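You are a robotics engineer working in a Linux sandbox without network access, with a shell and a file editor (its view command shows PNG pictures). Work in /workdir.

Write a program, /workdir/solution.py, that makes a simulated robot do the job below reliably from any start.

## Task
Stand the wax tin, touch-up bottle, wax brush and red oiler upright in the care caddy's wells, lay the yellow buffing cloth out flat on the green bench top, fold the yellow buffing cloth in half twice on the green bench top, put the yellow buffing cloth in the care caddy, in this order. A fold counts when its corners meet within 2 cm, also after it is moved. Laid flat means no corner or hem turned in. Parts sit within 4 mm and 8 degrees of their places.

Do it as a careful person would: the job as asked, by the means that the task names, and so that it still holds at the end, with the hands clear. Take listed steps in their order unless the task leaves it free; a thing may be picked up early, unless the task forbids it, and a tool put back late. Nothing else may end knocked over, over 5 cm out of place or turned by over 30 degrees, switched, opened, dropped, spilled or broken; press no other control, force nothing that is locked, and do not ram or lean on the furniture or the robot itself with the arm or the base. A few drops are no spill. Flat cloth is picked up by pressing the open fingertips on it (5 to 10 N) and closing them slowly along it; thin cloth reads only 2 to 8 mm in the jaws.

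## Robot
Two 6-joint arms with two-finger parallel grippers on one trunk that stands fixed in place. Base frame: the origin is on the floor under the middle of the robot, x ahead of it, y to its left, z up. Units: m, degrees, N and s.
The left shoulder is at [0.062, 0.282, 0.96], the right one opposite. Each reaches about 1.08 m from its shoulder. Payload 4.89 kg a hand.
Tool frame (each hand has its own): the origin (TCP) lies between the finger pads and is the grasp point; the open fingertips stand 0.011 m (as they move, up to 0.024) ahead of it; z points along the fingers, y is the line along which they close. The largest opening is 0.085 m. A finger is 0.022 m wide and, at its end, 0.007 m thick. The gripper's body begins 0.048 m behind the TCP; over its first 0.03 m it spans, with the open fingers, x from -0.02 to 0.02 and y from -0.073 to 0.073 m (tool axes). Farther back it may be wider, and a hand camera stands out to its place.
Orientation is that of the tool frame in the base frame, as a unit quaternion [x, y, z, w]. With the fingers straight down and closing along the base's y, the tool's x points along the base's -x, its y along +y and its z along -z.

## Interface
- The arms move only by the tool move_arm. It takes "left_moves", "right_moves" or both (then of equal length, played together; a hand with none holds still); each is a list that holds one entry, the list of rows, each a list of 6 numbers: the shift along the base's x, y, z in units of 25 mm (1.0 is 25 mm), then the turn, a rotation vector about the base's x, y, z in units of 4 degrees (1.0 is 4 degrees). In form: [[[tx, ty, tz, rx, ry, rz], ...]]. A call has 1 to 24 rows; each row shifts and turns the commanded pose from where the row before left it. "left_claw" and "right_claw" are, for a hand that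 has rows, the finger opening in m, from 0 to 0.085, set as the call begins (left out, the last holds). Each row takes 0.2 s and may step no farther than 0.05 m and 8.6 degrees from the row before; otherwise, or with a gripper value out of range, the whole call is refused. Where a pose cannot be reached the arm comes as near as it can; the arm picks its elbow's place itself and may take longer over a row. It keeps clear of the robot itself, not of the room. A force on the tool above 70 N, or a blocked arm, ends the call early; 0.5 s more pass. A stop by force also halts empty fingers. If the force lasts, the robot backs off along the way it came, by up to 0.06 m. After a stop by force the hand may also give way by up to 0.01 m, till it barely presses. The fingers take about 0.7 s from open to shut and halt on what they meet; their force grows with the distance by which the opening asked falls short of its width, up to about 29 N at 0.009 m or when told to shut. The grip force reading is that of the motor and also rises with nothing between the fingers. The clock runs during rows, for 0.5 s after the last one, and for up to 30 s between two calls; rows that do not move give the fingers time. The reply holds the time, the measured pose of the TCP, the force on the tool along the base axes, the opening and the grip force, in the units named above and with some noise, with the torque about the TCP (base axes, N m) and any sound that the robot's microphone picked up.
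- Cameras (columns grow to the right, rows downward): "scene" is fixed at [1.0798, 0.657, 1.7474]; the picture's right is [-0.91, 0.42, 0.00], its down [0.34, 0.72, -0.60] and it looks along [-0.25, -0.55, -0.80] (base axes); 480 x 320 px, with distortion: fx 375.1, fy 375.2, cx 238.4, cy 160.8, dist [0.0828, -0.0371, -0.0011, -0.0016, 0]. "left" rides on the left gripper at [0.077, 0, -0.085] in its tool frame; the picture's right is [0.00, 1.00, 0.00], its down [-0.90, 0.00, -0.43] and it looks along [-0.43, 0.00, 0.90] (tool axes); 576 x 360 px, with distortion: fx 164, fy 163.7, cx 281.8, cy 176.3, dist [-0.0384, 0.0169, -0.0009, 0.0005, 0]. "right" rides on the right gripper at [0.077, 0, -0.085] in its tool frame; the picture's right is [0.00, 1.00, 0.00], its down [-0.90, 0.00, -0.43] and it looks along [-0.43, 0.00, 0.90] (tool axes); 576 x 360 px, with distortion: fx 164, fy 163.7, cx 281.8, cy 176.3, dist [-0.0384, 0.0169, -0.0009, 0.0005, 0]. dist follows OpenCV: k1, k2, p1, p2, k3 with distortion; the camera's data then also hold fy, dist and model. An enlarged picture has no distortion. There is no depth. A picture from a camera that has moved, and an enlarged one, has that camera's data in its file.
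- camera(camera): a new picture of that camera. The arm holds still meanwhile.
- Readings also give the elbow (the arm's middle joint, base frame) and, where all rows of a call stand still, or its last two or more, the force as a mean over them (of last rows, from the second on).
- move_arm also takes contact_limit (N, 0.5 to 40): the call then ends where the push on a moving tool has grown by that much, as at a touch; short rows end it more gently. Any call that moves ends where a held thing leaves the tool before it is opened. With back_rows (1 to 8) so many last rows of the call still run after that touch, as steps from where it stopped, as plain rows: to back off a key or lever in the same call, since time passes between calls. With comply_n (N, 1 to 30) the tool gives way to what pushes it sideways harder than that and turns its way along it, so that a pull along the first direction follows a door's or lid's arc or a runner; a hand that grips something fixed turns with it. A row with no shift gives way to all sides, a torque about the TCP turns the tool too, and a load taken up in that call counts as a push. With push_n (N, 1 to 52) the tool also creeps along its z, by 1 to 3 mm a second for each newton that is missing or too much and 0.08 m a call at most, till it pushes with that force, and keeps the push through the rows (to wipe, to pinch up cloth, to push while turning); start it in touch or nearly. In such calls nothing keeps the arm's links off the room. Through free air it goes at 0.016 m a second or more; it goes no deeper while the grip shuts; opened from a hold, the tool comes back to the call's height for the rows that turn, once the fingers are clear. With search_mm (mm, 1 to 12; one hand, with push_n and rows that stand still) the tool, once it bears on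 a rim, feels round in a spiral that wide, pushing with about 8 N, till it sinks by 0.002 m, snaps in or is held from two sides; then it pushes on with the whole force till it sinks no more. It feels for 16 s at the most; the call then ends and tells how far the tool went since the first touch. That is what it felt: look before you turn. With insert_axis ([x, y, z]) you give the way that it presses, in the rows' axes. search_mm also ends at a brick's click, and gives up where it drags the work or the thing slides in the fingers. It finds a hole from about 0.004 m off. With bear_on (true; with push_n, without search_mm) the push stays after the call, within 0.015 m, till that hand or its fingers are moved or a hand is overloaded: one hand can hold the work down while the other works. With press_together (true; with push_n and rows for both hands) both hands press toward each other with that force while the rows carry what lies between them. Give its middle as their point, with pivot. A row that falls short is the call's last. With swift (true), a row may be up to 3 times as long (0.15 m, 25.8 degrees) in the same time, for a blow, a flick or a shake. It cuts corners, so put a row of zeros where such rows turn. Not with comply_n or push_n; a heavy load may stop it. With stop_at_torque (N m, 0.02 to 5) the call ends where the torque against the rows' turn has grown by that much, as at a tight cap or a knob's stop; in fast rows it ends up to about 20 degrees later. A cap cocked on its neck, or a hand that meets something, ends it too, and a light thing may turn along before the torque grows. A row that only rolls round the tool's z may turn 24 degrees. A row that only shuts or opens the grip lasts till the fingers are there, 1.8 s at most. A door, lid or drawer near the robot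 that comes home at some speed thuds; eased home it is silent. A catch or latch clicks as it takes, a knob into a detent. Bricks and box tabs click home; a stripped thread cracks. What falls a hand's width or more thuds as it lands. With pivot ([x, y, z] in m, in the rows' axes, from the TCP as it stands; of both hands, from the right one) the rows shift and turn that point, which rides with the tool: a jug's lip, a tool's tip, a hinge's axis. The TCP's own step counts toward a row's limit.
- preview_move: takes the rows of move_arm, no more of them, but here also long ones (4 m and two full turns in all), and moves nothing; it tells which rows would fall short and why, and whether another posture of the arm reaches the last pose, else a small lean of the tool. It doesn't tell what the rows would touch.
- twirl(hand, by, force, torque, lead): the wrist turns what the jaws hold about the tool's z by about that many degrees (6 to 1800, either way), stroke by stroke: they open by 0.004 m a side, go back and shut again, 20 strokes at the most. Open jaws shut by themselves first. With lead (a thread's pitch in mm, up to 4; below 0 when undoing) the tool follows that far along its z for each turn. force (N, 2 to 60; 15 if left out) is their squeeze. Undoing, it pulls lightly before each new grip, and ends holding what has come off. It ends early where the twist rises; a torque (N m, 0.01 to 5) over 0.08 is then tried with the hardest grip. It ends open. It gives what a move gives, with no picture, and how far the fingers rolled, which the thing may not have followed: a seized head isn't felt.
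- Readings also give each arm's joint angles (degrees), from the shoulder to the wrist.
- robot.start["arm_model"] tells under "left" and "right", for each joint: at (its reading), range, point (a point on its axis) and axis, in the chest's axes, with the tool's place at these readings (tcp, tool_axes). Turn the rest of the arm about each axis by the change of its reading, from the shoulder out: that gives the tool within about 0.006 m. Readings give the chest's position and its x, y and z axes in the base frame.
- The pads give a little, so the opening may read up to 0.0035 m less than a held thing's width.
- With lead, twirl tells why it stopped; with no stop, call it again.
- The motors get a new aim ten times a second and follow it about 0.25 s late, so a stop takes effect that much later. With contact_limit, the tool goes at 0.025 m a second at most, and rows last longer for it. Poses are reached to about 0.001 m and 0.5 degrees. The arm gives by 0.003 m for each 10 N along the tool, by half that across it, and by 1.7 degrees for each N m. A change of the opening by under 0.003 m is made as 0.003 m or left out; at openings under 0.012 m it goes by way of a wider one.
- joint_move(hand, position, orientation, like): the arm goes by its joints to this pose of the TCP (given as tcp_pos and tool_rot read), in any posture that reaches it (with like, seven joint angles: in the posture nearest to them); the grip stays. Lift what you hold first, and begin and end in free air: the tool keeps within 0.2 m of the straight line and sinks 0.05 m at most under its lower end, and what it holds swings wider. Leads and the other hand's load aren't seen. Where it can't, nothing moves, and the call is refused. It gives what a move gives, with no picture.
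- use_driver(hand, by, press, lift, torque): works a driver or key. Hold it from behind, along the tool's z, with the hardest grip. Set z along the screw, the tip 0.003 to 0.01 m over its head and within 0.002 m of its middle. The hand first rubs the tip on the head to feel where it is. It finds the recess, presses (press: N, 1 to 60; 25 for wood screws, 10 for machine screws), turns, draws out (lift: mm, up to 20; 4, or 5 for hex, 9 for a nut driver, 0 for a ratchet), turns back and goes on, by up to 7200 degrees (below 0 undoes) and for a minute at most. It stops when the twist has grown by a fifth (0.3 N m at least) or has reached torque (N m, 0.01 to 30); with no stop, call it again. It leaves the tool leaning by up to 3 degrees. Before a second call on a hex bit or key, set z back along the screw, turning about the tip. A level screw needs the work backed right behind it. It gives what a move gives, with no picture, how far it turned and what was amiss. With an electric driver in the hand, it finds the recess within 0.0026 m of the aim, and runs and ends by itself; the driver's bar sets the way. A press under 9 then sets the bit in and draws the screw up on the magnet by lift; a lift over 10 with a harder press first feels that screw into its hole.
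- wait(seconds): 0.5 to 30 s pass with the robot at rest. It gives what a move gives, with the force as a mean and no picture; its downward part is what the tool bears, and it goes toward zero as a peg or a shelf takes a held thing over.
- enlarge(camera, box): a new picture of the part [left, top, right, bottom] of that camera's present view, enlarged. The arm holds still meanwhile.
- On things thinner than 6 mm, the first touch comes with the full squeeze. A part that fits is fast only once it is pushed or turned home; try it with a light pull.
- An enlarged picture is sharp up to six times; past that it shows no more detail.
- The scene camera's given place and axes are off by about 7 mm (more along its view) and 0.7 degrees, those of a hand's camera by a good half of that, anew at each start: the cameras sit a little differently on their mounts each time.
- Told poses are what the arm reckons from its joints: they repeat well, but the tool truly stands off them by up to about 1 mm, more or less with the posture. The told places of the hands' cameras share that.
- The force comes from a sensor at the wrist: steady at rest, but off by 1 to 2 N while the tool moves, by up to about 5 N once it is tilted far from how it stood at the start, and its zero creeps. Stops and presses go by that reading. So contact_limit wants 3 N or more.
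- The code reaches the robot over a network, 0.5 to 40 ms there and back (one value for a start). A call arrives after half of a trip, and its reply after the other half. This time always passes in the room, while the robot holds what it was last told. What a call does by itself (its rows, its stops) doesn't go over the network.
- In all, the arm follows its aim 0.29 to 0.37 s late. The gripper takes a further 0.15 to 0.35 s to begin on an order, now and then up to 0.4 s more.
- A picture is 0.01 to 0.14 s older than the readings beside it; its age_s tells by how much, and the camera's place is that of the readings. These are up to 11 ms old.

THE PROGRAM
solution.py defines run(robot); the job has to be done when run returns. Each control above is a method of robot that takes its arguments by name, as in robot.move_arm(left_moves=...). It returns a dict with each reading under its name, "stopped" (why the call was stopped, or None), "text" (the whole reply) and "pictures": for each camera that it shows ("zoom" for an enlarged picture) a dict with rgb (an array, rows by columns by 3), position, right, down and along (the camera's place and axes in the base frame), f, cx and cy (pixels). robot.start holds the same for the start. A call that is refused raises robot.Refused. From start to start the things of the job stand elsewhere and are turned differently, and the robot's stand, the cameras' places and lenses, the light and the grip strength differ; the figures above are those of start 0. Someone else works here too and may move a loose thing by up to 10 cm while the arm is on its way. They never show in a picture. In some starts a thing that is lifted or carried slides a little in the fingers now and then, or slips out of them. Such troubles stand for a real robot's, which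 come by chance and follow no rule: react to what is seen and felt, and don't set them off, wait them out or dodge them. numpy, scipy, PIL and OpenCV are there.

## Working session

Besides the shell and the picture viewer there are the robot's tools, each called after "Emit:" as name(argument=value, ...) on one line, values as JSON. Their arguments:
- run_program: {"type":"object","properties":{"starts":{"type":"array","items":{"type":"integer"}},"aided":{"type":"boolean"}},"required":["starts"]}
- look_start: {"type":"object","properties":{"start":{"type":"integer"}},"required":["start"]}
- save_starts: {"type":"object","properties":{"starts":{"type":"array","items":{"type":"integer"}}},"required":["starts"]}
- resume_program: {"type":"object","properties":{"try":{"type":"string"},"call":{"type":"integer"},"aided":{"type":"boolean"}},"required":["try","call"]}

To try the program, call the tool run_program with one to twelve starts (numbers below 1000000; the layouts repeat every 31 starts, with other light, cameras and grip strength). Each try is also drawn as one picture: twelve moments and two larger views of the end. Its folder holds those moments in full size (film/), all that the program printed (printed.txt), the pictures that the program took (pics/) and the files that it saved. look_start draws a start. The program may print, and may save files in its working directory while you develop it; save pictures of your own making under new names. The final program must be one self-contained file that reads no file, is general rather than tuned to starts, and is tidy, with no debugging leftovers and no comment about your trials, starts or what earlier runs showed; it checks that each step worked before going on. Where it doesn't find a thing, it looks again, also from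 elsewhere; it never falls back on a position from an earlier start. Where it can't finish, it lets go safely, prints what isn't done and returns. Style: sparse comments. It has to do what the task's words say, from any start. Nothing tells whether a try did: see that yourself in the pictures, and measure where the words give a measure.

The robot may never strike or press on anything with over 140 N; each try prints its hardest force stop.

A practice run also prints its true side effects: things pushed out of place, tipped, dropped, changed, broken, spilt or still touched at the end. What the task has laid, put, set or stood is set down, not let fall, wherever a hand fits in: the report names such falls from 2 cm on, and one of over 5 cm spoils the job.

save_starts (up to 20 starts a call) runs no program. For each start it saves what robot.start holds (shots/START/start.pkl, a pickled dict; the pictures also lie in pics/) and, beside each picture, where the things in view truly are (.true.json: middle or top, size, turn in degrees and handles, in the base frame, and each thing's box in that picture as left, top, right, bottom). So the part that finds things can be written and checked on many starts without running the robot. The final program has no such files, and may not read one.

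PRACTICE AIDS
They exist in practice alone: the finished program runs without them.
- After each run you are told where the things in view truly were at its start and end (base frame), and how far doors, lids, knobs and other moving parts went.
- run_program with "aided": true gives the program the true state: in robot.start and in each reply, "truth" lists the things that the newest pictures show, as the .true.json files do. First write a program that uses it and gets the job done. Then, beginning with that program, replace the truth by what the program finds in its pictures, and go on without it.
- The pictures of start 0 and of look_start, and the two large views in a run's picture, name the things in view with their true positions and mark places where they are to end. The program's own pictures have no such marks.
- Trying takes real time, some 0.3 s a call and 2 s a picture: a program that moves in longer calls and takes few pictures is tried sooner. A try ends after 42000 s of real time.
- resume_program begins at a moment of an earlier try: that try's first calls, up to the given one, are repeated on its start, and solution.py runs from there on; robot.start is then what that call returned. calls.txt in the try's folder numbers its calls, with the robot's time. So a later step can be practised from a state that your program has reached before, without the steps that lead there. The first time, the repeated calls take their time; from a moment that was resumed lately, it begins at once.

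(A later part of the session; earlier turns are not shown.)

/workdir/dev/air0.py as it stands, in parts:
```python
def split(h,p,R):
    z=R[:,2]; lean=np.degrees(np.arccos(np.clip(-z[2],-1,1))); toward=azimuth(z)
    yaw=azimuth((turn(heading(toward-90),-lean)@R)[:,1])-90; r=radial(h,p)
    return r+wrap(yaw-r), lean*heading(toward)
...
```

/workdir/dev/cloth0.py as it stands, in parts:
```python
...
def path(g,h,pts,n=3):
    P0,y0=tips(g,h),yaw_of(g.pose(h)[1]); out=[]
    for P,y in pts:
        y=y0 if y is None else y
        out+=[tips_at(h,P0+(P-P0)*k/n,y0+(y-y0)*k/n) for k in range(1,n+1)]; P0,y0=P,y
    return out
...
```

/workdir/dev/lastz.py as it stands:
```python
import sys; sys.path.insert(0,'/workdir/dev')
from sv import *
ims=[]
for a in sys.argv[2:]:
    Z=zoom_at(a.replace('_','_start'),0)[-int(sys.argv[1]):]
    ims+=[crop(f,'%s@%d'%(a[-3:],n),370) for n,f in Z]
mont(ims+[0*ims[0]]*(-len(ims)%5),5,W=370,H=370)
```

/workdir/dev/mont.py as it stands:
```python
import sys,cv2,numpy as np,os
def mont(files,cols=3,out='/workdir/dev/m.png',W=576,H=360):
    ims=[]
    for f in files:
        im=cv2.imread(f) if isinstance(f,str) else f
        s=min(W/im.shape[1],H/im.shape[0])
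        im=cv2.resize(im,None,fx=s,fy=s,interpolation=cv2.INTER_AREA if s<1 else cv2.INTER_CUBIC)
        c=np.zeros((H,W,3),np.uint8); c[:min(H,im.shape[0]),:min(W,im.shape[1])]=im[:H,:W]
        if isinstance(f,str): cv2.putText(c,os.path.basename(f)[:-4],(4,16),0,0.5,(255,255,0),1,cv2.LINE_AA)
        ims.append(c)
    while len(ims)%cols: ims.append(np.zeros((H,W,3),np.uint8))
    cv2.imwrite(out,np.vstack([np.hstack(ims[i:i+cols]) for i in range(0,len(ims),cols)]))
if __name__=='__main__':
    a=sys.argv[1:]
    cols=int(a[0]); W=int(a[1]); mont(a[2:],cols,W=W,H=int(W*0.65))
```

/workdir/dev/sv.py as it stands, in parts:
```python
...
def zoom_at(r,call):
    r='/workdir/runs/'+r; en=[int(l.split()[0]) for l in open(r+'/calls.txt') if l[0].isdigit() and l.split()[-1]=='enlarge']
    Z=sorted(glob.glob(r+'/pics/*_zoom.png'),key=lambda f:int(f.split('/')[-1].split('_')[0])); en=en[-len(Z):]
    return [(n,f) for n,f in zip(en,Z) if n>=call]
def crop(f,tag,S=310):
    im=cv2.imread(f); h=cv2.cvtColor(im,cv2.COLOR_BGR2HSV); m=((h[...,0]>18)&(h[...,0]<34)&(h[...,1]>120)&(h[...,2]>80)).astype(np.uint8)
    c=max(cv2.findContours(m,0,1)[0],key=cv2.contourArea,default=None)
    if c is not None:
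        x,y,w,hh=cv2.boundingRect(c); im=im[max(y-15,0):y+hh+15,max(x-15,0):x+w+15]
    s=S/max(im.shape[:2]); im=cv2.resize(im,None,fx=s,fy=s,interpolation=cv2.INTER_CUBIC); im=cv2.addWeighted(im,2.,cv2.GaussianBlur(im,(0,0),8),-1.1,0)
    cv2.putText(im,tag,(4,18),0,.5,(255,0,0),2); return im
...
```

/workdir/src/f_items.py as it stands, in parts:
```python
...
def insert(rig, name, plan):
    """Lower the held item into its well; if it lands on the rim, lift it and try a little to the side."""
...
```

View /workdir/dev/m.png

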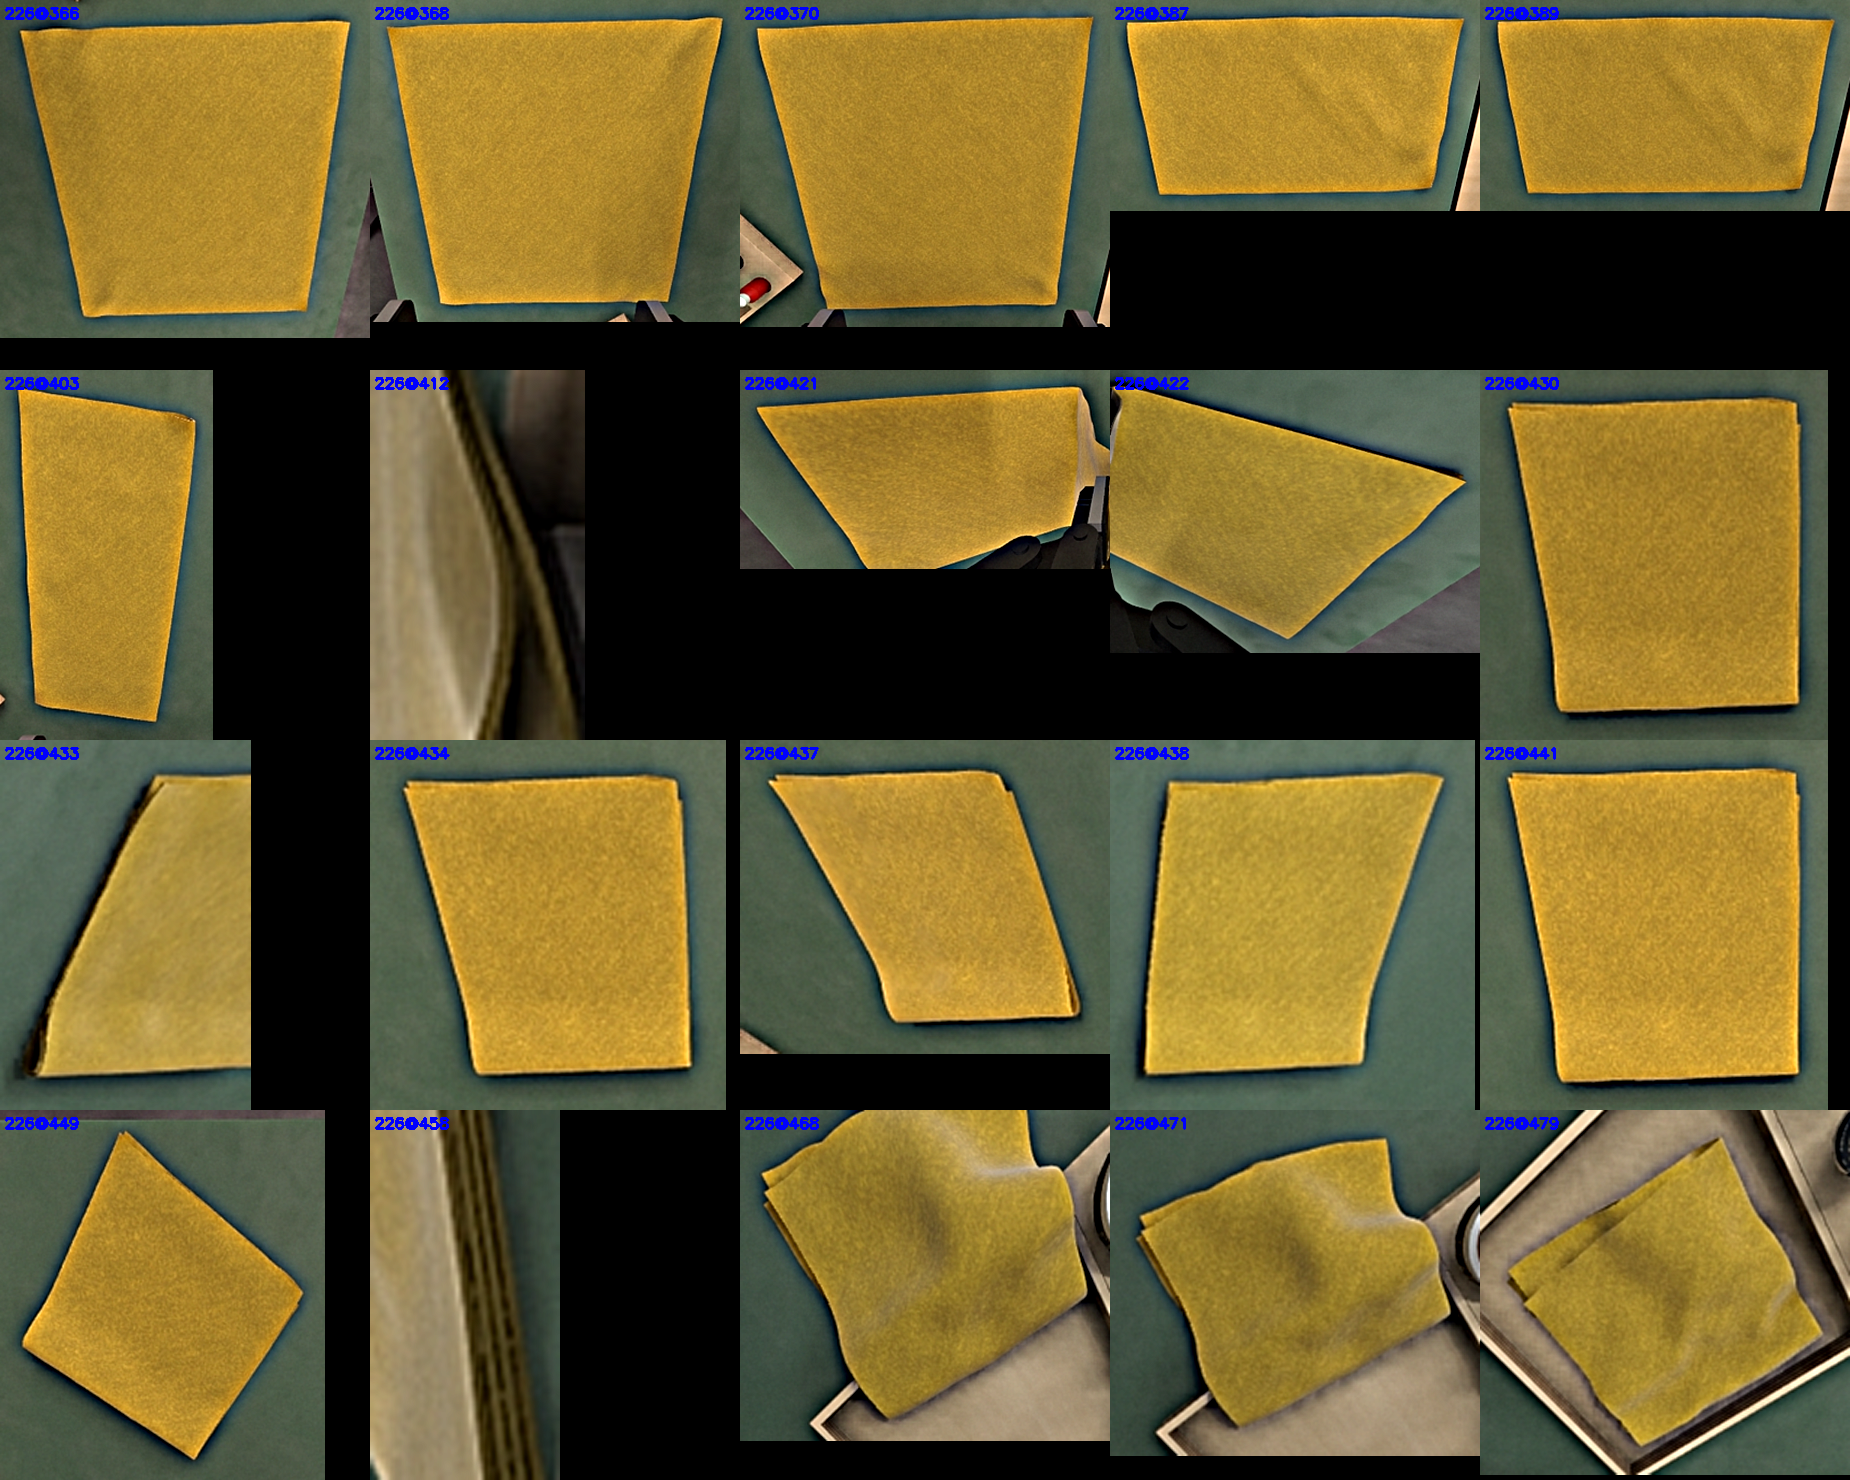

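```bash
cd /workdir; tail -26 runs/057_start226/calls.txt; echo; tail -26 runs/057_start232/calls.txt; python3 dev/lastz.py 5 057_232 057_237 057_235 057_236
```

```text
455 754.2 s move_arm
456 756.3 s move_arm
457 757.5 s move_arm
458 757.5 s enlarge
459 759.4 s move_arm
460 760.5 s move_arm
461 763.3 s move_arm
462 766.8 s move_arm
463 771.5 s move_arm
464 775.3 s move_arm
465 777.4 s move_arm
466 779.2 s move_arm
467 783.9 s move_arm
468 783.9 s enlarge
469 783.9 s camera
470 784.9 s move_arm
471 785.0 s enlarge
472 787.1 s move_arm
473 788.3 s move_arm
474 789.7 s move_arm
475 793.9 s move_arm
476 795.0 s move_arm
477 796.0 s move_arm
478 797.5 s move_arm
479 797.5 s enlarge
480 801.1 s move_arm

495 841.6 s move_arm
496 843.2 s move_arm
497 844.5 s move_arm
498 845.9 s move_arm
499 847.9 s move_arm
500 849.1 s move_arm
501 849.1 s enlarge
502 851.9 s move_arm
503 852.9 s move_arm
504 856.0 s move_arm
505 859.5 s move_arm
506 864.3 s move_arm
507 868.2 s move_arm
508 870.2 s move_arm
509 872.1 s move_arm
510 875.3 s move_arm
511 875.3 s enlarge
512 877.2 s move_arm
513 878.5 s move_arm
514 879.8 s move_arm
515 883.6 s move_arm
516 884.7 s move_arm
517 885.7 s move_arm
518 887.4 s move_arm
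519 887.4 s enlarge
520 890.3 s move_arm
```

View /workdir/dev/m.png

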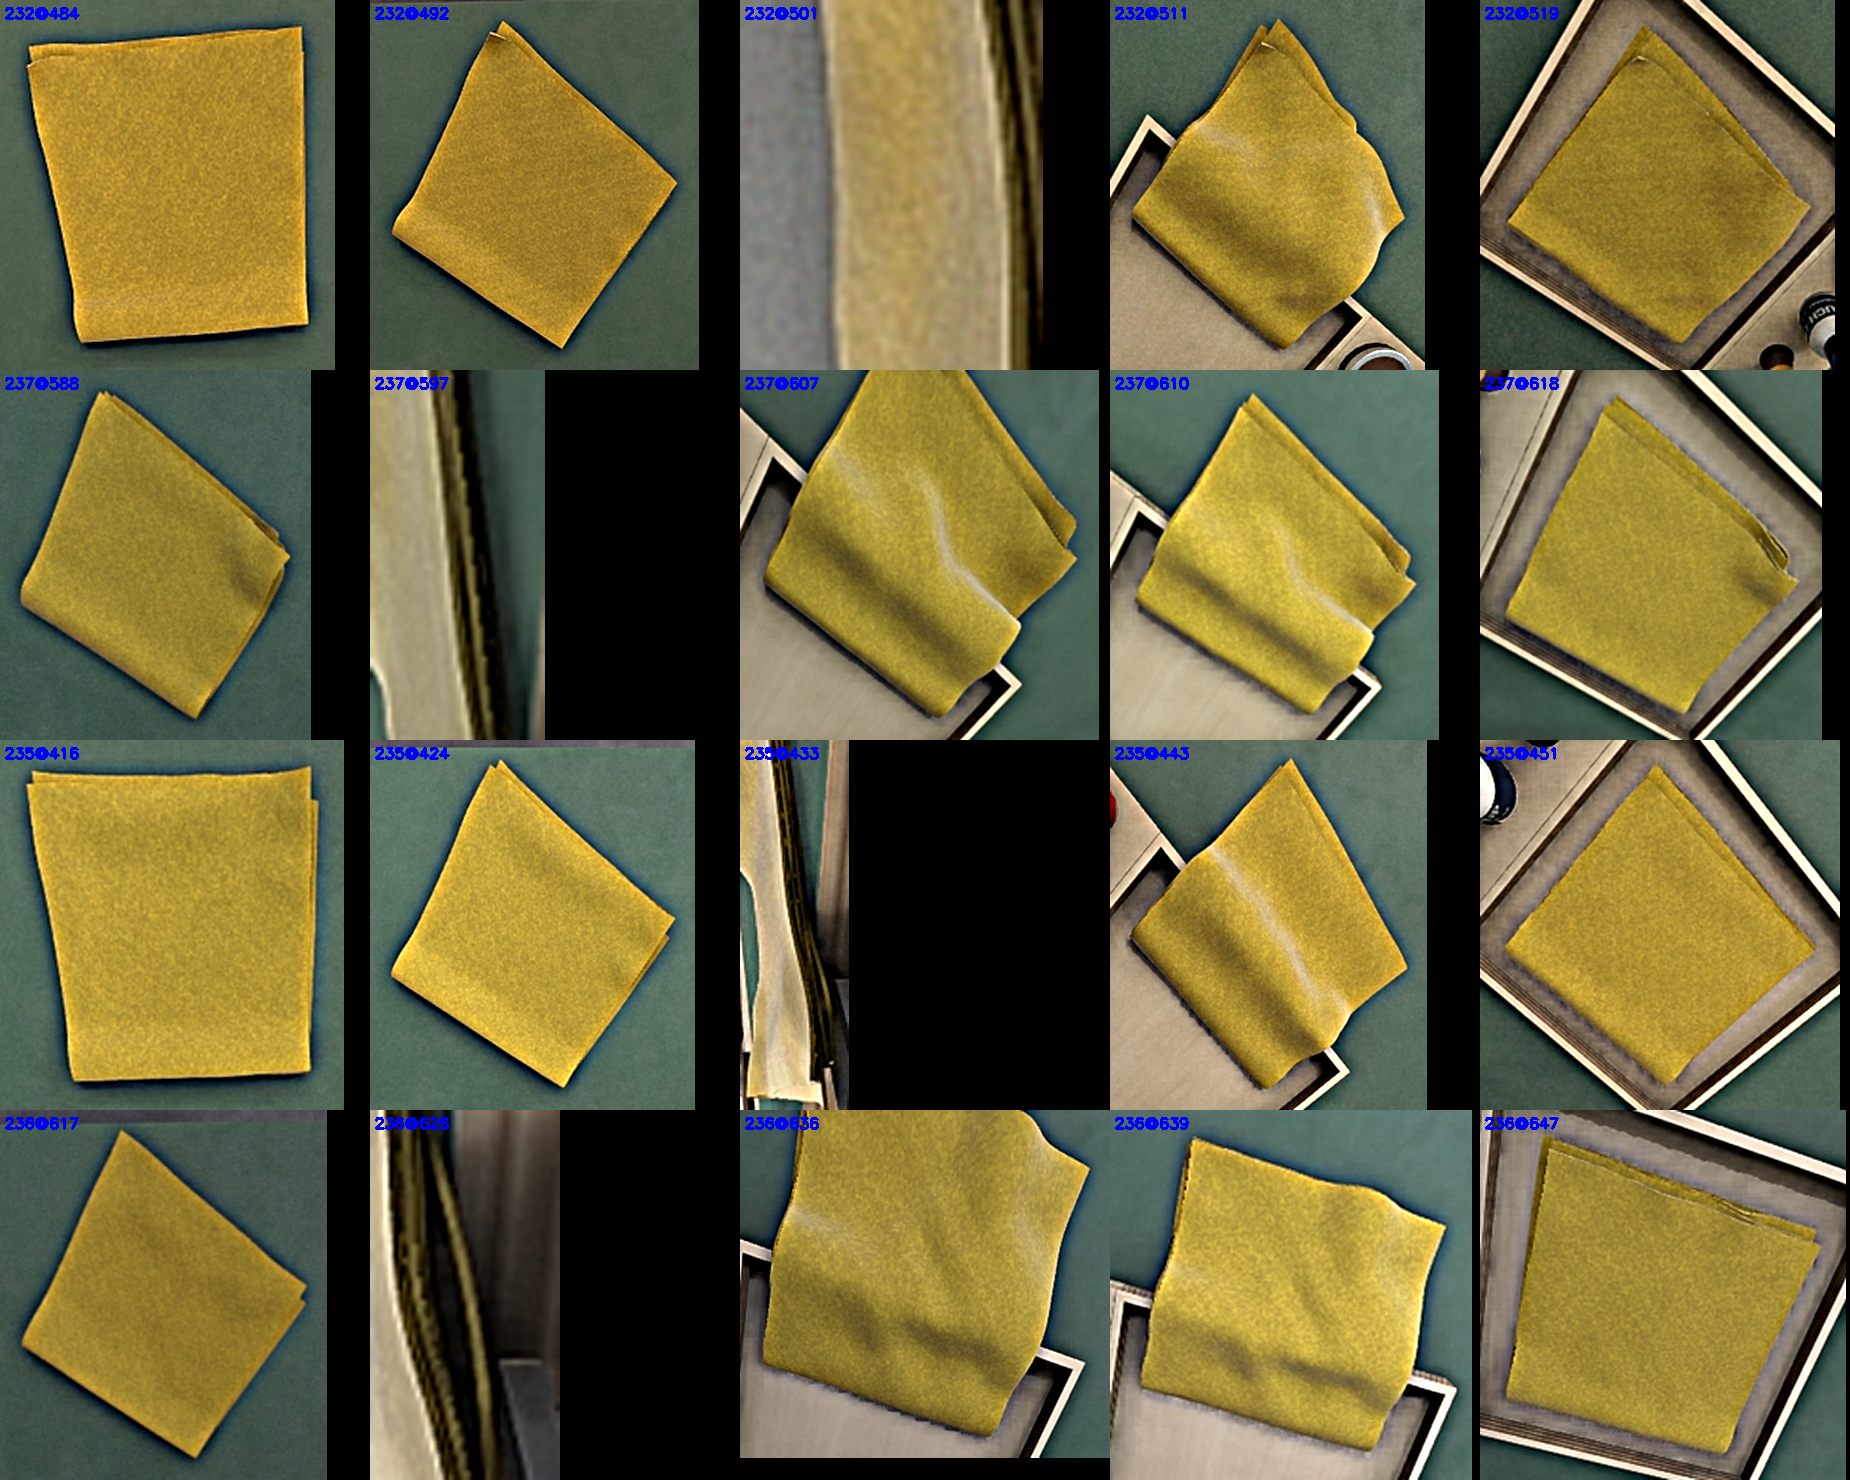

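```bash
cd /workdir; sed -n 1,215p src/h_cloth.py
```

```text
# ---------------------------------------------------------------- handling the cloth

JAW = .044
INSET = .032
PRESS = .0015 * UP  # the arm gives this much under about 5 N
ROUNDS = 24


def caddy_left(world):
    return caddy_points(world.caddy[None], cube(vec(0, 0), *CADDY_HALF), 0)[0, :, 1].max()


def work_middle(world):
    """Where the cloth is to lie flat: at the front of the bench, left of the caddy."""
    return above((world.front + .2, min(max(caddy_left(world) + .26, .11), world.left - .2)), 0)


def holds(rig, hand):
    return .0012 < rig.width(hand) < .018


def need_hold(rig, *hands):
    for hand in hands:
        if not holds(rig, hand):
            raise Trouble(f'the cloth is not in the {hand} hand')


def survey(rig, spot=None, half=.25, hand='left', yaw=0):
    """Look down on the cloth, from elsewhere if it is not wholly in view; gives the picture and the outline."""
    spot = work_middle(rig.world) if spot is None else spot
    if not holds(rig, OTHER[hand]):
        rig.park(OTHER[hand])
    rig.rise([hand], .12)
    for _ in range(3):
        x, y, _ = spot + .02 * heading(yaw)
        eye = above((min(x, .95), SIDE[hand] * np.clip(SIDE[hand] * y, 0, .5)), .14 + half / 2)
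        rig.reach(hand, pointing(hand, eye, yaw), .085)
        view = rig.picture(hand, cube(spot, half, half, 0))
        try:
            P = outline(view)
            if view.shows(P).all():
                break
        except Trouble:
            pass
        P = outline(rig.picture(hand))
        spot, half = (P.min(0) + P.max(0)) / 2, half + .04
    else:
        raise Trouble('the cloth is not wholly in view')
    show_cloth(rig, view, P)  #DEV
    return view, P


def on_cloth(point, yaw, lean, jaw):
    """The pose with both fingertips on the bench, either side of a point."""
    R = tool(yaw, lean)
    edge = .0095 * np.clip(lean / 10, -1, 1) * R[:, 0]
    return above(point, .001) - edge - tip(jaw) * R[:, 2], R


def corner_pose(rig, hand, corner, facing, jaw=JAW):
    """Astride the hem that runs most nearly along a heading, clear of the corner's tip, the outer finger just off it."""
    half = np.clip(corner.angle / 2, 20, 45)
    options = [(abs(wrap(yaw - facing)) / 2 + abs(lean), side, yaw, lean) for side in (1, -1) for lean in range(-39, 40, 3)
               for yaw in azimuth(corner.inward) + side * half + vec(0, 180)]
    for _, side, yaw, lean in sorted(options):
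        hem = azimuth(corner.inward) + side * half
        pose = on_cloth(corner.point + INSET * heading(hem) + (jaw / 2 - .002) * heading(hem - 90 * side), yaw, lean, jaw)
        if (reachable(hand, pose, 20) and reachable(hand, shifted(pose, .125 * UP), 12)
                and rig.world.clearance(arm_balls(hand, pose, jaw)) > .003
                and not (holds(rig, OTHER[hand]) and min(rig.room(hand, shifted(pose, z * UP)) for z in (0, .04, .09)) < .016)):
            return pose
    raise Trouble(f'the {hand} hand cannot get at the corner at {corner.point.round(2)}')


def line_pose(rig, hand, point, along, jaw):
    """Astride a line, as upright as the arm allows."""
    for lean in range(0, 40, 2):
        for yaw in sorted(azimuth(along) + vec(0, 180), key=lambda yaw: abs(wrap(yaw - radial(hand, point)))):
            pose = on_cloth(point, yaw, lean, jaw)
            if (reachable(hand, pose) and reachable(hand, shifted(pose, .2 * UP), 10)
                    and rig.world.clearance(arm_balls(hand, pose, jaw)) > .003):
                return pose
    raise Trouble(f'the {hand} hand cannot get at the cloth')


def closer_look(rig, hand, corner, slack=.03):
    view = rig.picture(hand, cube(corner.point, slack + .03, slack + .03, 0))
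    P = outline(view)
    if norm(P - corner.point).min() > slack:
        raise Trouble('the corner is not where it was')
    near = [c for c in corners_of(view, P) if norm(c.point - corner.point) < slack + .005]
    corner = min(near, key=lambda c: c.flaw + norm(c.point - corner.point) / .015,
                 default=corner._replace(point=P[np.argmin(norm(P - corner.point))]))
    show_corner(rig, hand, view, corner)  #DEV
    return corner


def touch_down(rig, poses, jaw):
    """Set the fingertips on the cloth; gives the poses at which they met it."""
    rig.move({hand: [shifted(pose, .05 * UP), shifted(pose, .012 * UP)] for hand, pose in poses.items()},
             .14, dict.fromkeys(poses, jaw))
    for hand, pose in poses.items():
        rig.move({hand: [shifted(pose, -.006 * UP)]}, touch=4)
    return {hand: (rig.pose(hand)[0] - pose[0])[2] * UP for hand, pose in poses.items()}


def press_and_close(rig, poses, jaw):
    """Press the open fingertips on the cloth, close them along it and try the hold with a short lift."""
    touch_down(rig, poses, jaw)
    rig.still(dict.fromkeys(poses, jaw), 1, push_n=7)
    rig.still(dict.fromkeys(poses, 0), 3, push_n=7)
    note('   pinch', *['%s %.4f lean %.0f' % (h, rig.width(h), angle(p[1][:, 2], -UP)) for h, p in poses.items()])  #DEV
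    with suppress(Trouble):
        rig.rise(poses, .016, speed=.05)
        return all(holds(rig, hand) for hand in poses)
    note('TROUBLE lost on trial lift')  #DEV
    return False


def pinch(rig, hand, corner, facing):
    """Take a corner, with a larger bite after each miss; gives the corner as last seen."""
    for jaw in (JAW, .054, .066):
        rig.rise([hand], .085)
        rig.reach(hand, shifted(corner_pose(rig, hand, corner, facing, jaw), .09 * UP), .07)
        corner = closer_look(rig, hand, corner)
        if press_and_close(rig, {hand: corner_pose(rig, hand, corner, facing, jaw)}, jaw):
            return corner
        rig.still({hand: jaw})
    raise Trouble('the corner will not be pinched')


def let_go(rig, *hands, jaw=JAW):
    rig.still({hand: jaw for hand in hands}, 4)
    rig.rise(hands, .09, speed=.15)


def slide(rig, paths, jaw):
    """Press fingertips on the cloth and lead them through poses; a hand that holds it lets go only in its turn."""
    depth = {}
    for hand, path in paths.items():
        if holds(rig, hand):
            let_go(rig, hand, jaw=.05)
        rig.reach(hand, shifted(path[0], .07 * UP), jaw)
        depth.update(touch_down(rig, {hand: path[0]}, jaw))
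    note('   slide', {h: (round(depth[h][2] * 1000, 1), rig.now[h + '_wrist_force'][2], round(norm(attitude(h, p[-1])[1]))) for h, p in paths.items()})  #DEV
    rig.move({hand: [shifted(pose, depth[hand] - PRESS) for pose in path] for hand, path in paths.items()}, .05, rest=1)
    note('   slid', {h: rig.now[h + '_wrist_force'] for h in paths})  #DEV
    rig.rise(paths, .07, speed=.15)


def carry(rig, stops, speed=.2):
    """Lead the holding hands through stops: for each hand a list of (fingertip point, yaw)."""
    rig.move({hand: [pointing(hand, *stop) for stop in path] for hand, path in stops.items()}, speed)
    need_hold(rig, *stops)


def carry_between(rig, middles, length, speed=.15):
    """The same for both hands side by side, a length apart."""
    carry(rig, {hand: [(middle + vec(0, s * length / 2, 0), rig.yaw(hand)) for middle in middles]
                for hand, s in SIDE.items()}, speed)


def stretch(rig):
    """Hold the cloth up between the hands and draw it just taut; gives the span."""
    middle = work_middle(rig.world) + (-.03, 0, .35)
    rig.rise(SIDE, .06)
    line, start = rig.tips('left') - rig.tips('right'), (rig.tips('left') + rig.tips('right')) / 2
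    length, slant = norm(line), azimuth(line)
    slack = np.clip(length - .01, min(length, .2), .3)
    carry(rig, {hand: [(start + t * (middle - start) + s * (length + t * (slack - length)) / 2 * heading(slant + t * (90 - slant)),
                        rig.yaw(hand) + t * (90 - slant)) for t in (.25, .5, .75, 1)] for hand, s in SIDE.items()})
    rig.move({hand: [pointing(hand, middle + vec(0, s * .21, 0), rig.yaw(hand))] for hand, s in SIDE.items()}, .007, touch=3)
    need_hold(rig, *SIDE)
    length = norm(rig.tips('left') - rig.tips('right'))
    note('   taut %.3f' % length, rig.width('left'), rig.width('right'), 'yaws %.0f %.0f' % (rig.yaw('left'), rig.yaw('right')), 'F', rig.now['left_wrist_force'][1], rig.now['right_wrist_force'][1])  #DEV
    show_cloth(rig)  #DEV
    if length < .19:
        raise Trouble('the hands hold the cloth too close together')
    return length - .006


def hanging_length(rig, hand):
    """How far the cloth hangs below a hand, seen from the other one."""
    top = rig.tips(hand)
    view = rig.picture(OTHER[hand])
    rays = view.ray(yellow_contour(view))
    level = unit((top - view.pos) * (1, 1, 0))
    heights = view.pos[2] + rays[:, 2] * ((top - view.pos) @ level) / np.maximum(rays @ level, .1)
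    return float(np.clip(top[2] - heights.min(), .15, .46))


def take_tip(rig, hand, spot, way, facing):
    """Look round a spot and pinch the corner that sticks out farthest along a way."""
    rig.rise([hand], .1)
    for _ in range(3):
        rig.reach(hand, pointing(hand, above(spot + (.02, 0, 0) + .02 * way, .16), 0), .085)
        view = rig.picture(hand, cube(spot, .14, .14, 0))
        P = outline(view)
        spot = P[np.argmax(P @ way)]
        if view.shows(cube(spot, .015, .015, 0)).all():
            break
    tips = [c for c in corners_of(view, P) if (spot - c.point) @ way < .07 and c.inward @ way < 0]
    keep(view, tips, None, 'tip')  #DEV
    return pinch(rig, hand, max(tips, key=lambda c: c.point @ way / .012 - c.flaw, default=Corner(spot, -way)), facing)


def draw_out(rig, corner):
    """Hang the cloth up, trail it and take its end, hand over hand, till opposite corners are held."""
    hand = 'left'
    corner = pinch(rig, hand, corner, azimuth(corner.inward) + 30)
    for last in (False, False, False, True):
        way = vec(0, SIDE[hand], 0)
        spot = above((rig.world.front + .15, min(work_middle(rig.world)[1] - .14 * SIDE[hand], .32)), 0)
```

```bash
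cd /workdir; cat > dev/pick.py <<'E'
import sys; sys.path.insert(0,'/workdir/dev')
from sv import *
ims=[]
for a in sys.argv[1:]:
    r,idx=a.split(':'); Z=zoom_at(r.replace('_','_start'),0)
    ims+=[crop(Z[-int(i)][1],'%s@%d'%(r[-3:],Z[-int(i)][0]),460) for i in idx.split(',')]
mont(ims+[0*ims[0]]*(-len(ims)%4),4,W=460,H=460)
E
python3 dev/pick.py 057_232:15,14,12,11,10,1 057_237:16,15,13,12,11,1
```

```text
(no output)
```

View /workdir/dev/m.png

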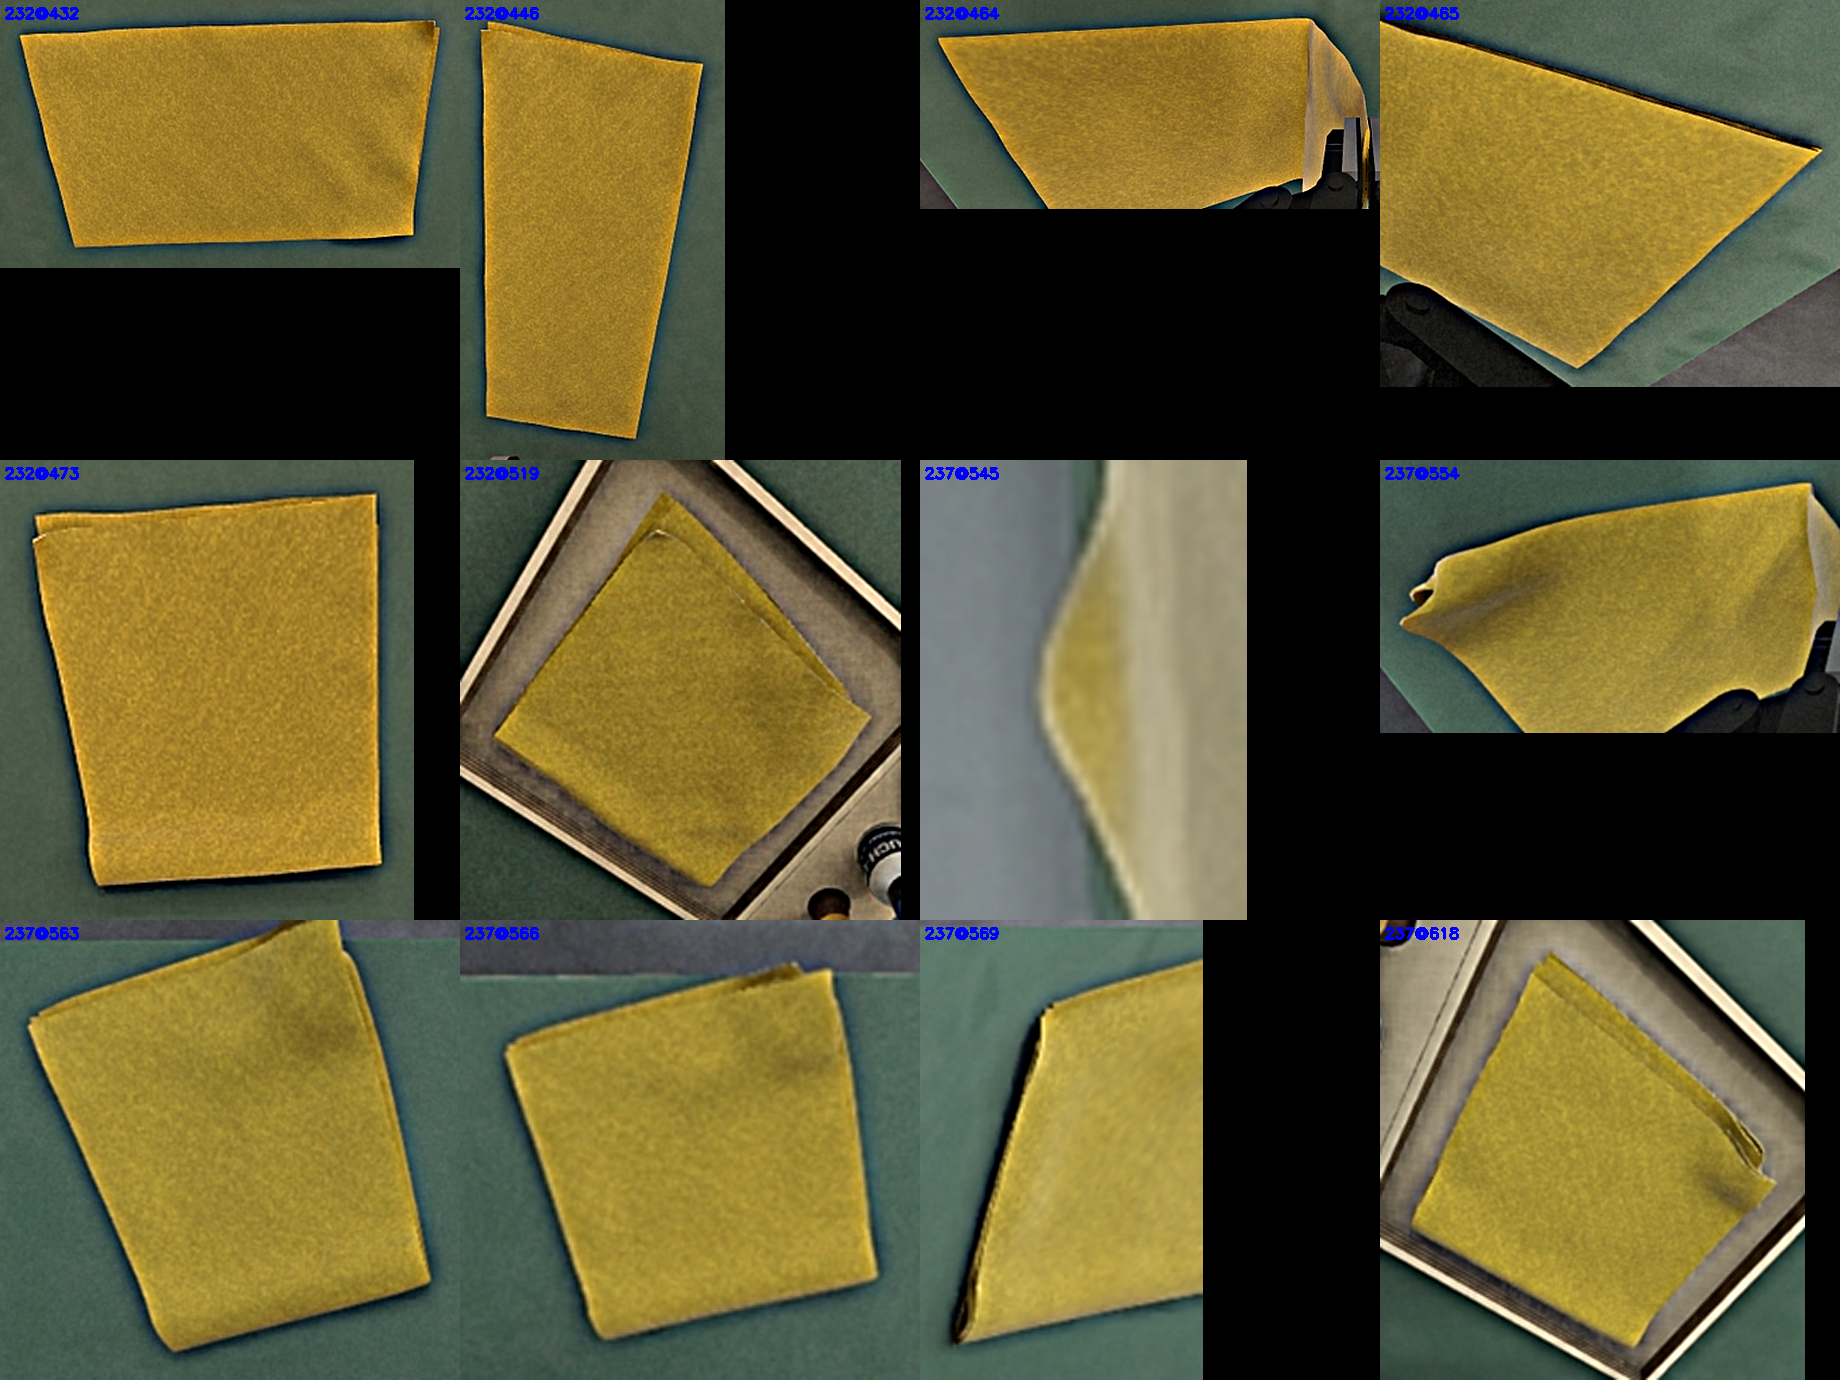

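```bash
cd /workdir; sed -n 215,520p src/h_cloth.py
```

```text
        spot = above((rig.world.front + .15, min(work_middle(rig.world)[1] - .14 * SIDE[hand], .32)), 0)
        yaw = wrap(rig.yaw(hand) + azimuth(-way) - azimuth(corner.inward))
        watch = spot + (-.22, 0, .24) - .16 * way
        rig.rise([hand], .12)
        rig.reach(OTHER[hand], (watch, tool(azimuth(spot - watch), 65)), .085)
        rig.move({hand: [pointing(hand, above(spot, .48), yaw)]}, rest=2)
        need_hold(rig, hand)
        length = hanging_length(rig, hand)
        note('   hangs %.3f' % length, hand)  #DEV
        show_cloth(rig)  #DEV
        whole = last or length > .365
        stops = [(0, length + .01), (.08, length - .05), (.22, length - .1), (.3, max(length - .22, .06))]
        carry(rig, {hand: [(above(spot + ahead * way, height), yaw) for ahead, height in stops]}, .16)
        if not whole:
            carry(rig, {hand: [(above(spot + .3 * way, .012), yaw)]})
            let_go(rig, hand)
            rig.park(hand)
        hand = OTHER[hand]
        corner = take_tip(rig, hand, spot + .06 * way, -way, -60 * SIDE[hand])
        if whole:
            return


def take_hem(rig, length):
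    """Lay the cloth down doubled over the held diagonal and move the left hand to its far corner."""
    middle = work_middle(rig.world)
    carry_between(rig, [middle + (x, 0, z) for x, z in ((0, .29), (-.06, .21), (-.14, .05), (-.14, .008))], length)
    let_go(rig, 'left')
    show_cloth(rig)  #DEV
    take_tip(rig, 'left', middle + (.04, 0, 0), vec(1, 0, 0), -135)


def lay_away(rig, length):
    """With a hem taut between the hands, draw the cloth over the front edge onto the bench."""
    edge = above((rig.world.front, work_middle(rig.world)[1]), 0)
    carry_between(rig, [edge + (x, 0, z) for x, z in ((-.04, .345), (-.04, .26), (.335, .008))], length)
    show_cloth(rig)  #DEV
    let_go(rig, *SIDE)


def lay_toward(rig, length):
    """Trail the cloth toward the front edge and let the held hem drop over it, so that the pinches open."""
    edge = above((rig.world.front, work_middle(rig.world)[1]), 0)
    far = min(np.sqrt(1.06 ** 2 - (edge[1] - length / 2 + .42) ** 2) + .06 - edge[0], .37)
    carry_between(rig, [edge + (far, 0, .345)], length, .18)
    rig.call('wait', seconds=1.)
    carry_between(rig, [edge + (x, 0, z) for x, z in ((far, .325), (far - .12, .25), (.02, .04), (-.04, .005))], length, .2)
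    show_cloth(rig)  #DEV
    let_go(rig, 'left', jaw=.05)
    P = survey(rig, work_middle(rig.world) - (.04, 0, 0))[1]
    note('   on bench %.2f' % (area(np.maximum(P, (edge[0], -9, 0))) / CLOTH ** 2))  #DEV
    if area(np.maximum(P, (edge[0], -9, 0))) < .52 * CLOTH ** 2:
        raise Trouble('too much of the cloth hangs over the edge')
    draw_back(rig, P)


def inner_points(P):
    """A raster of points over an outline, and how far inside it each lies."""
    points = grid(*[np.arange(low, high + .001, .004) for low, high in zip(P.min(0), P.max(0))]).reshape(-1, 3)
    polygon = P[::3, :2].astype(np.float32)
    return points, np.array([cv2.pointPolygonTest(polygon, (x, y), True) for x, y, _ in points])


def draw_back(rig, P):
    """Press the fingertips on the far corners and draw the cloth clear of the front edge."""
    points, inside = inner_points(P)
    left, right = [points[np.argmax(points @ (1, s, 0) + 9 * np.minimum(inside, .028))] for s in SIDE.values()]
    if norm(left - right) < .14:
        raise Trouble('the far hem is bunched up')
    paths, middle = {}, max((left[1] + right[1]) / 2, caddy_left(rig.world) + CLOTH / 2 + .015)
    for (hand, s), here in zip(SIDE.items(), (left, right)):
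        there = vec(rig.world.front + CLOTH, middle + s * (norm(left - right) + .001) / 2, 0)
        options = ([on_cloth(point - (0, s * inward, 0), radial(hand, there), lean, .03) for point in np.linspace(here, there, 4)]
                   for inward in (0, .02, .04, .06) for lean in range(0, 50, 3))
        paths[hand] = next((path for path in options if reachable(hand, shifted(path[-1], .07 * UP))
                            and min(rig.world.clearance(arm_balls(hand, pose, .03)) for pose in path) > .006), None)
        if not paths[hand]:
            raise Trouble(f'the {hand} hand cannot draw the cloth back')
    slide(rig, paths, .03)


def stroke_out(rig, corner, inward):
    """Stroke outward just above the cloth and press its corner, which may have curled up."""
    hand = 'left' if corner[1] > 0 else 'right'
    yaw = radial(hand, corner) + wrap(azimuth(inward) + 90 - radial(hand, corner), 180)
    end = pointing(hand, above(corner + .008 * inward, .001), yaw)
    start = shifted(end, .06 * inward)
    rig.park(OTHER[hand])
    rig.rise([hand], .06)
    depth = touch_down(rig, {hand: start}, 0)[hand]
    rig.move({hand: [shifted(start, depth + .003 * UP), shifted(end, depth + .003 * UP), shifted(end, depth - PRESS)]}, .05, rest=8)
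    rig.rise([hand], .06)


def hem_pairs(rig, corners, shortest):
    """Pairs of corners (left hand's, right hand's) that may end one hem, likeliest first."""
    pairs = []
    for a, b in product(corners, corners):
        line = a.point - b.point
        way = np.sign(cross(line, a.inward + b.inward)[2])
        if shortest < norm(line) < CLOTH + .03 and 10 < azimuth(line) < 150:
            try:
                poses = [corner_pose(rig, hand, c, azimuth(-SIDE[hand] * line)) for hand, c in zip(SIDE, (a, b))]
            except Trouble:
                continue
            if gap(*[arm_balls(hand, pose, .07) for hand, pose in zip(SIDE, poses)]) > .025:
                square = (angle(a.inward, heading(azimuth(-line) - 45 * way))
                          + angle(b.inward, heading(azimuth(line) + 45 * way)))
                askew = sum(abs(R[:, 1] @ unit(line)) for _, R in poses)
                remote = max(a.point[0], b.point[0]) - rig.world.front
                pairs.append((a.flaw + b.flaw + (abs(CLOTH - norm(line)) + remote) / .05 + square / 40 + 2 * askew + way, a, b))
    note('   pairs', [(round(float(p[0]), 1), int(1000 * norm(p[1].point - p[2].point)), round(float(p[1].point[0] + p[2].point[0]) / 2, 2)) for p in sorted(pairs, key=lambda pair: pair[0])[:3]])  #DEV
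    return [pair[1:] for pair in sorted(pairs, key=lambda pair: pair[0])]


def bring_home(rig, hand):
    """Lift the held cloth clear of everything and lower it onto the free part of the bench."""
    middle = work_middle(rig.world)
    rig.rise([hand], .2, speed=.15)
    stops = above(rig.tips(hand), .46), middle + .46 * UP, middle + .28 * UP, middle + (0, SIDE[hand] * .08, .015)
    carry(rig, {hand: [(stop, rig.yaw(hand)) for stop in stops]}, .16)


def give_up_hold(rig):
    """Let go of the cloth where it lies safe, and draw both hands back."""
    held = [hand for hand in SIDE if holds(rig, hand)]
    keeper = next((hand for hand in held if rig.tips(hand)[2] > BENCH_Z + .1 or rig.tips(hand)[0] < rig.world.front - .02), None)
    for hand in sorted(SIDE, key=lambda hand: hand == keeper):
        if hand == keeper:
            with suppress(Trouble):
                bring_home(rig, hand)
        with suppress(Trouble):
            rig.still({hand: max(rig.width(hand), JAW)}, 4)
            rig.park(hand)


def fetch(rig):
    """Bring back a cloth that has come to lie in the caddy or beside it, out of the left hand's reach."""
    world = rig.world
    P = survey(rig, tray_middle(world), .3, 'right')[1]
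    spots, inside = inner_points(P)
    room = np.minimum(np.maximum(world.caddy_distance(spots), -world.tray_distance(spots)), distance_to_posts(world, spots, None) / 2)
    spot = spots[np.argmax(np.minimum(inside, room - .015))]
    pose = shifted(line_pose(rig, 'right', spot, heading(world.caddy[2] + 90), .06), (ground(world, 'wax tin', spot) - BENCH_Z) * UP)
    rig.reach('right', shifted(pose, .12 * UP), .06)
    if not press_and_close(rig, {'right': pose}, .06):
        raise Trouble('the cloth will not be pinched')
    bring_home(rig, 'right')
    let_go(rig, 'right')


def inspect(rig):
    """Look at the cloth; if it lies open, draw it clear of the front edge and stroke out its corners."""
    view, P = survey(rig)
    if area(P) > .7 * CLOTH ** 2 and P[:, 0].min() < rig.world.front + .005:
        note('   redraw')  #DEV
        draw_back(rig, P)
        view, P = survey(rig)
    Q = quadrangle(P)
    if Q is not None and area(P) > .93 * CLOTH ** 2:
        misfit(P, CLOTH, CLOTH)  #DEV
        rough = Q if area(P) > .97 * CLOTH ** 2 else Q[bluntness(P, Q) > .008]
        for corner in rough[np.argsort(-rough[:, 1])]:
            note('   brush')  #DEV
            stroke_out(rig, corner, unit(Q.mean(0) - corner))
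        if len(rough):
            view, P = survey(rig)
    return view, P


def spread(rig):
    """Lay the cloth out flat: roughly at first, then in passes from its two near corners."""
    mishaps = passes = 0
    for _ in range(ROUNDS):
        try:
            view, P = inspect(rig)
            note('ROUND', _, 'call', rig.n)  #DEV
            if misfit(P, CLOTH, CLOTH) < 1.1:
                return
            corners = corners_of(view, P)
            promising = area(P) > .6 * CLOTH ** 2 and passes < 7 and mishaps < 3
            pairs = hem_pairs(rig, corners[:8], .3 if passes else .2) if promising else []
            if pairs:
                a, b = pairs[mishaps // 2 % len(pairs)]
                pinch(rig, 'left', a, azimuth(b.point - a.point))
                pinch(rig, 'right', b, azimuth(a.point - b.point))
                passes += 1
            elif corners:
                draw_out(rig, corners[mishaps % len(corners)])
                passes = 0
            else:
                raise Trouble('the cloth shows no corner')
            length = stretch(rig)
            if length > (.315 if pairs else .29):
                take_hem(rig, length)
                passes, length = 0, stretch(rig)
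            note('   lay', 'toward' if passes % 2 else 'away')  #DEV
            # Laying away turns the cloth over, which brings up what is tucked under.
            (lay_toward if passes % 2 else lay_away)(rig, length)
            mishaps = 0
        except Trouble:
            note('TROUBLE', __import__('sys').exc_info()[1])  #DEV
            give_up_hold(rig)
            mishaps += 1
            if mishaps > 6:
                raise
    raise Trouble('the cloth does not lie flat')
```

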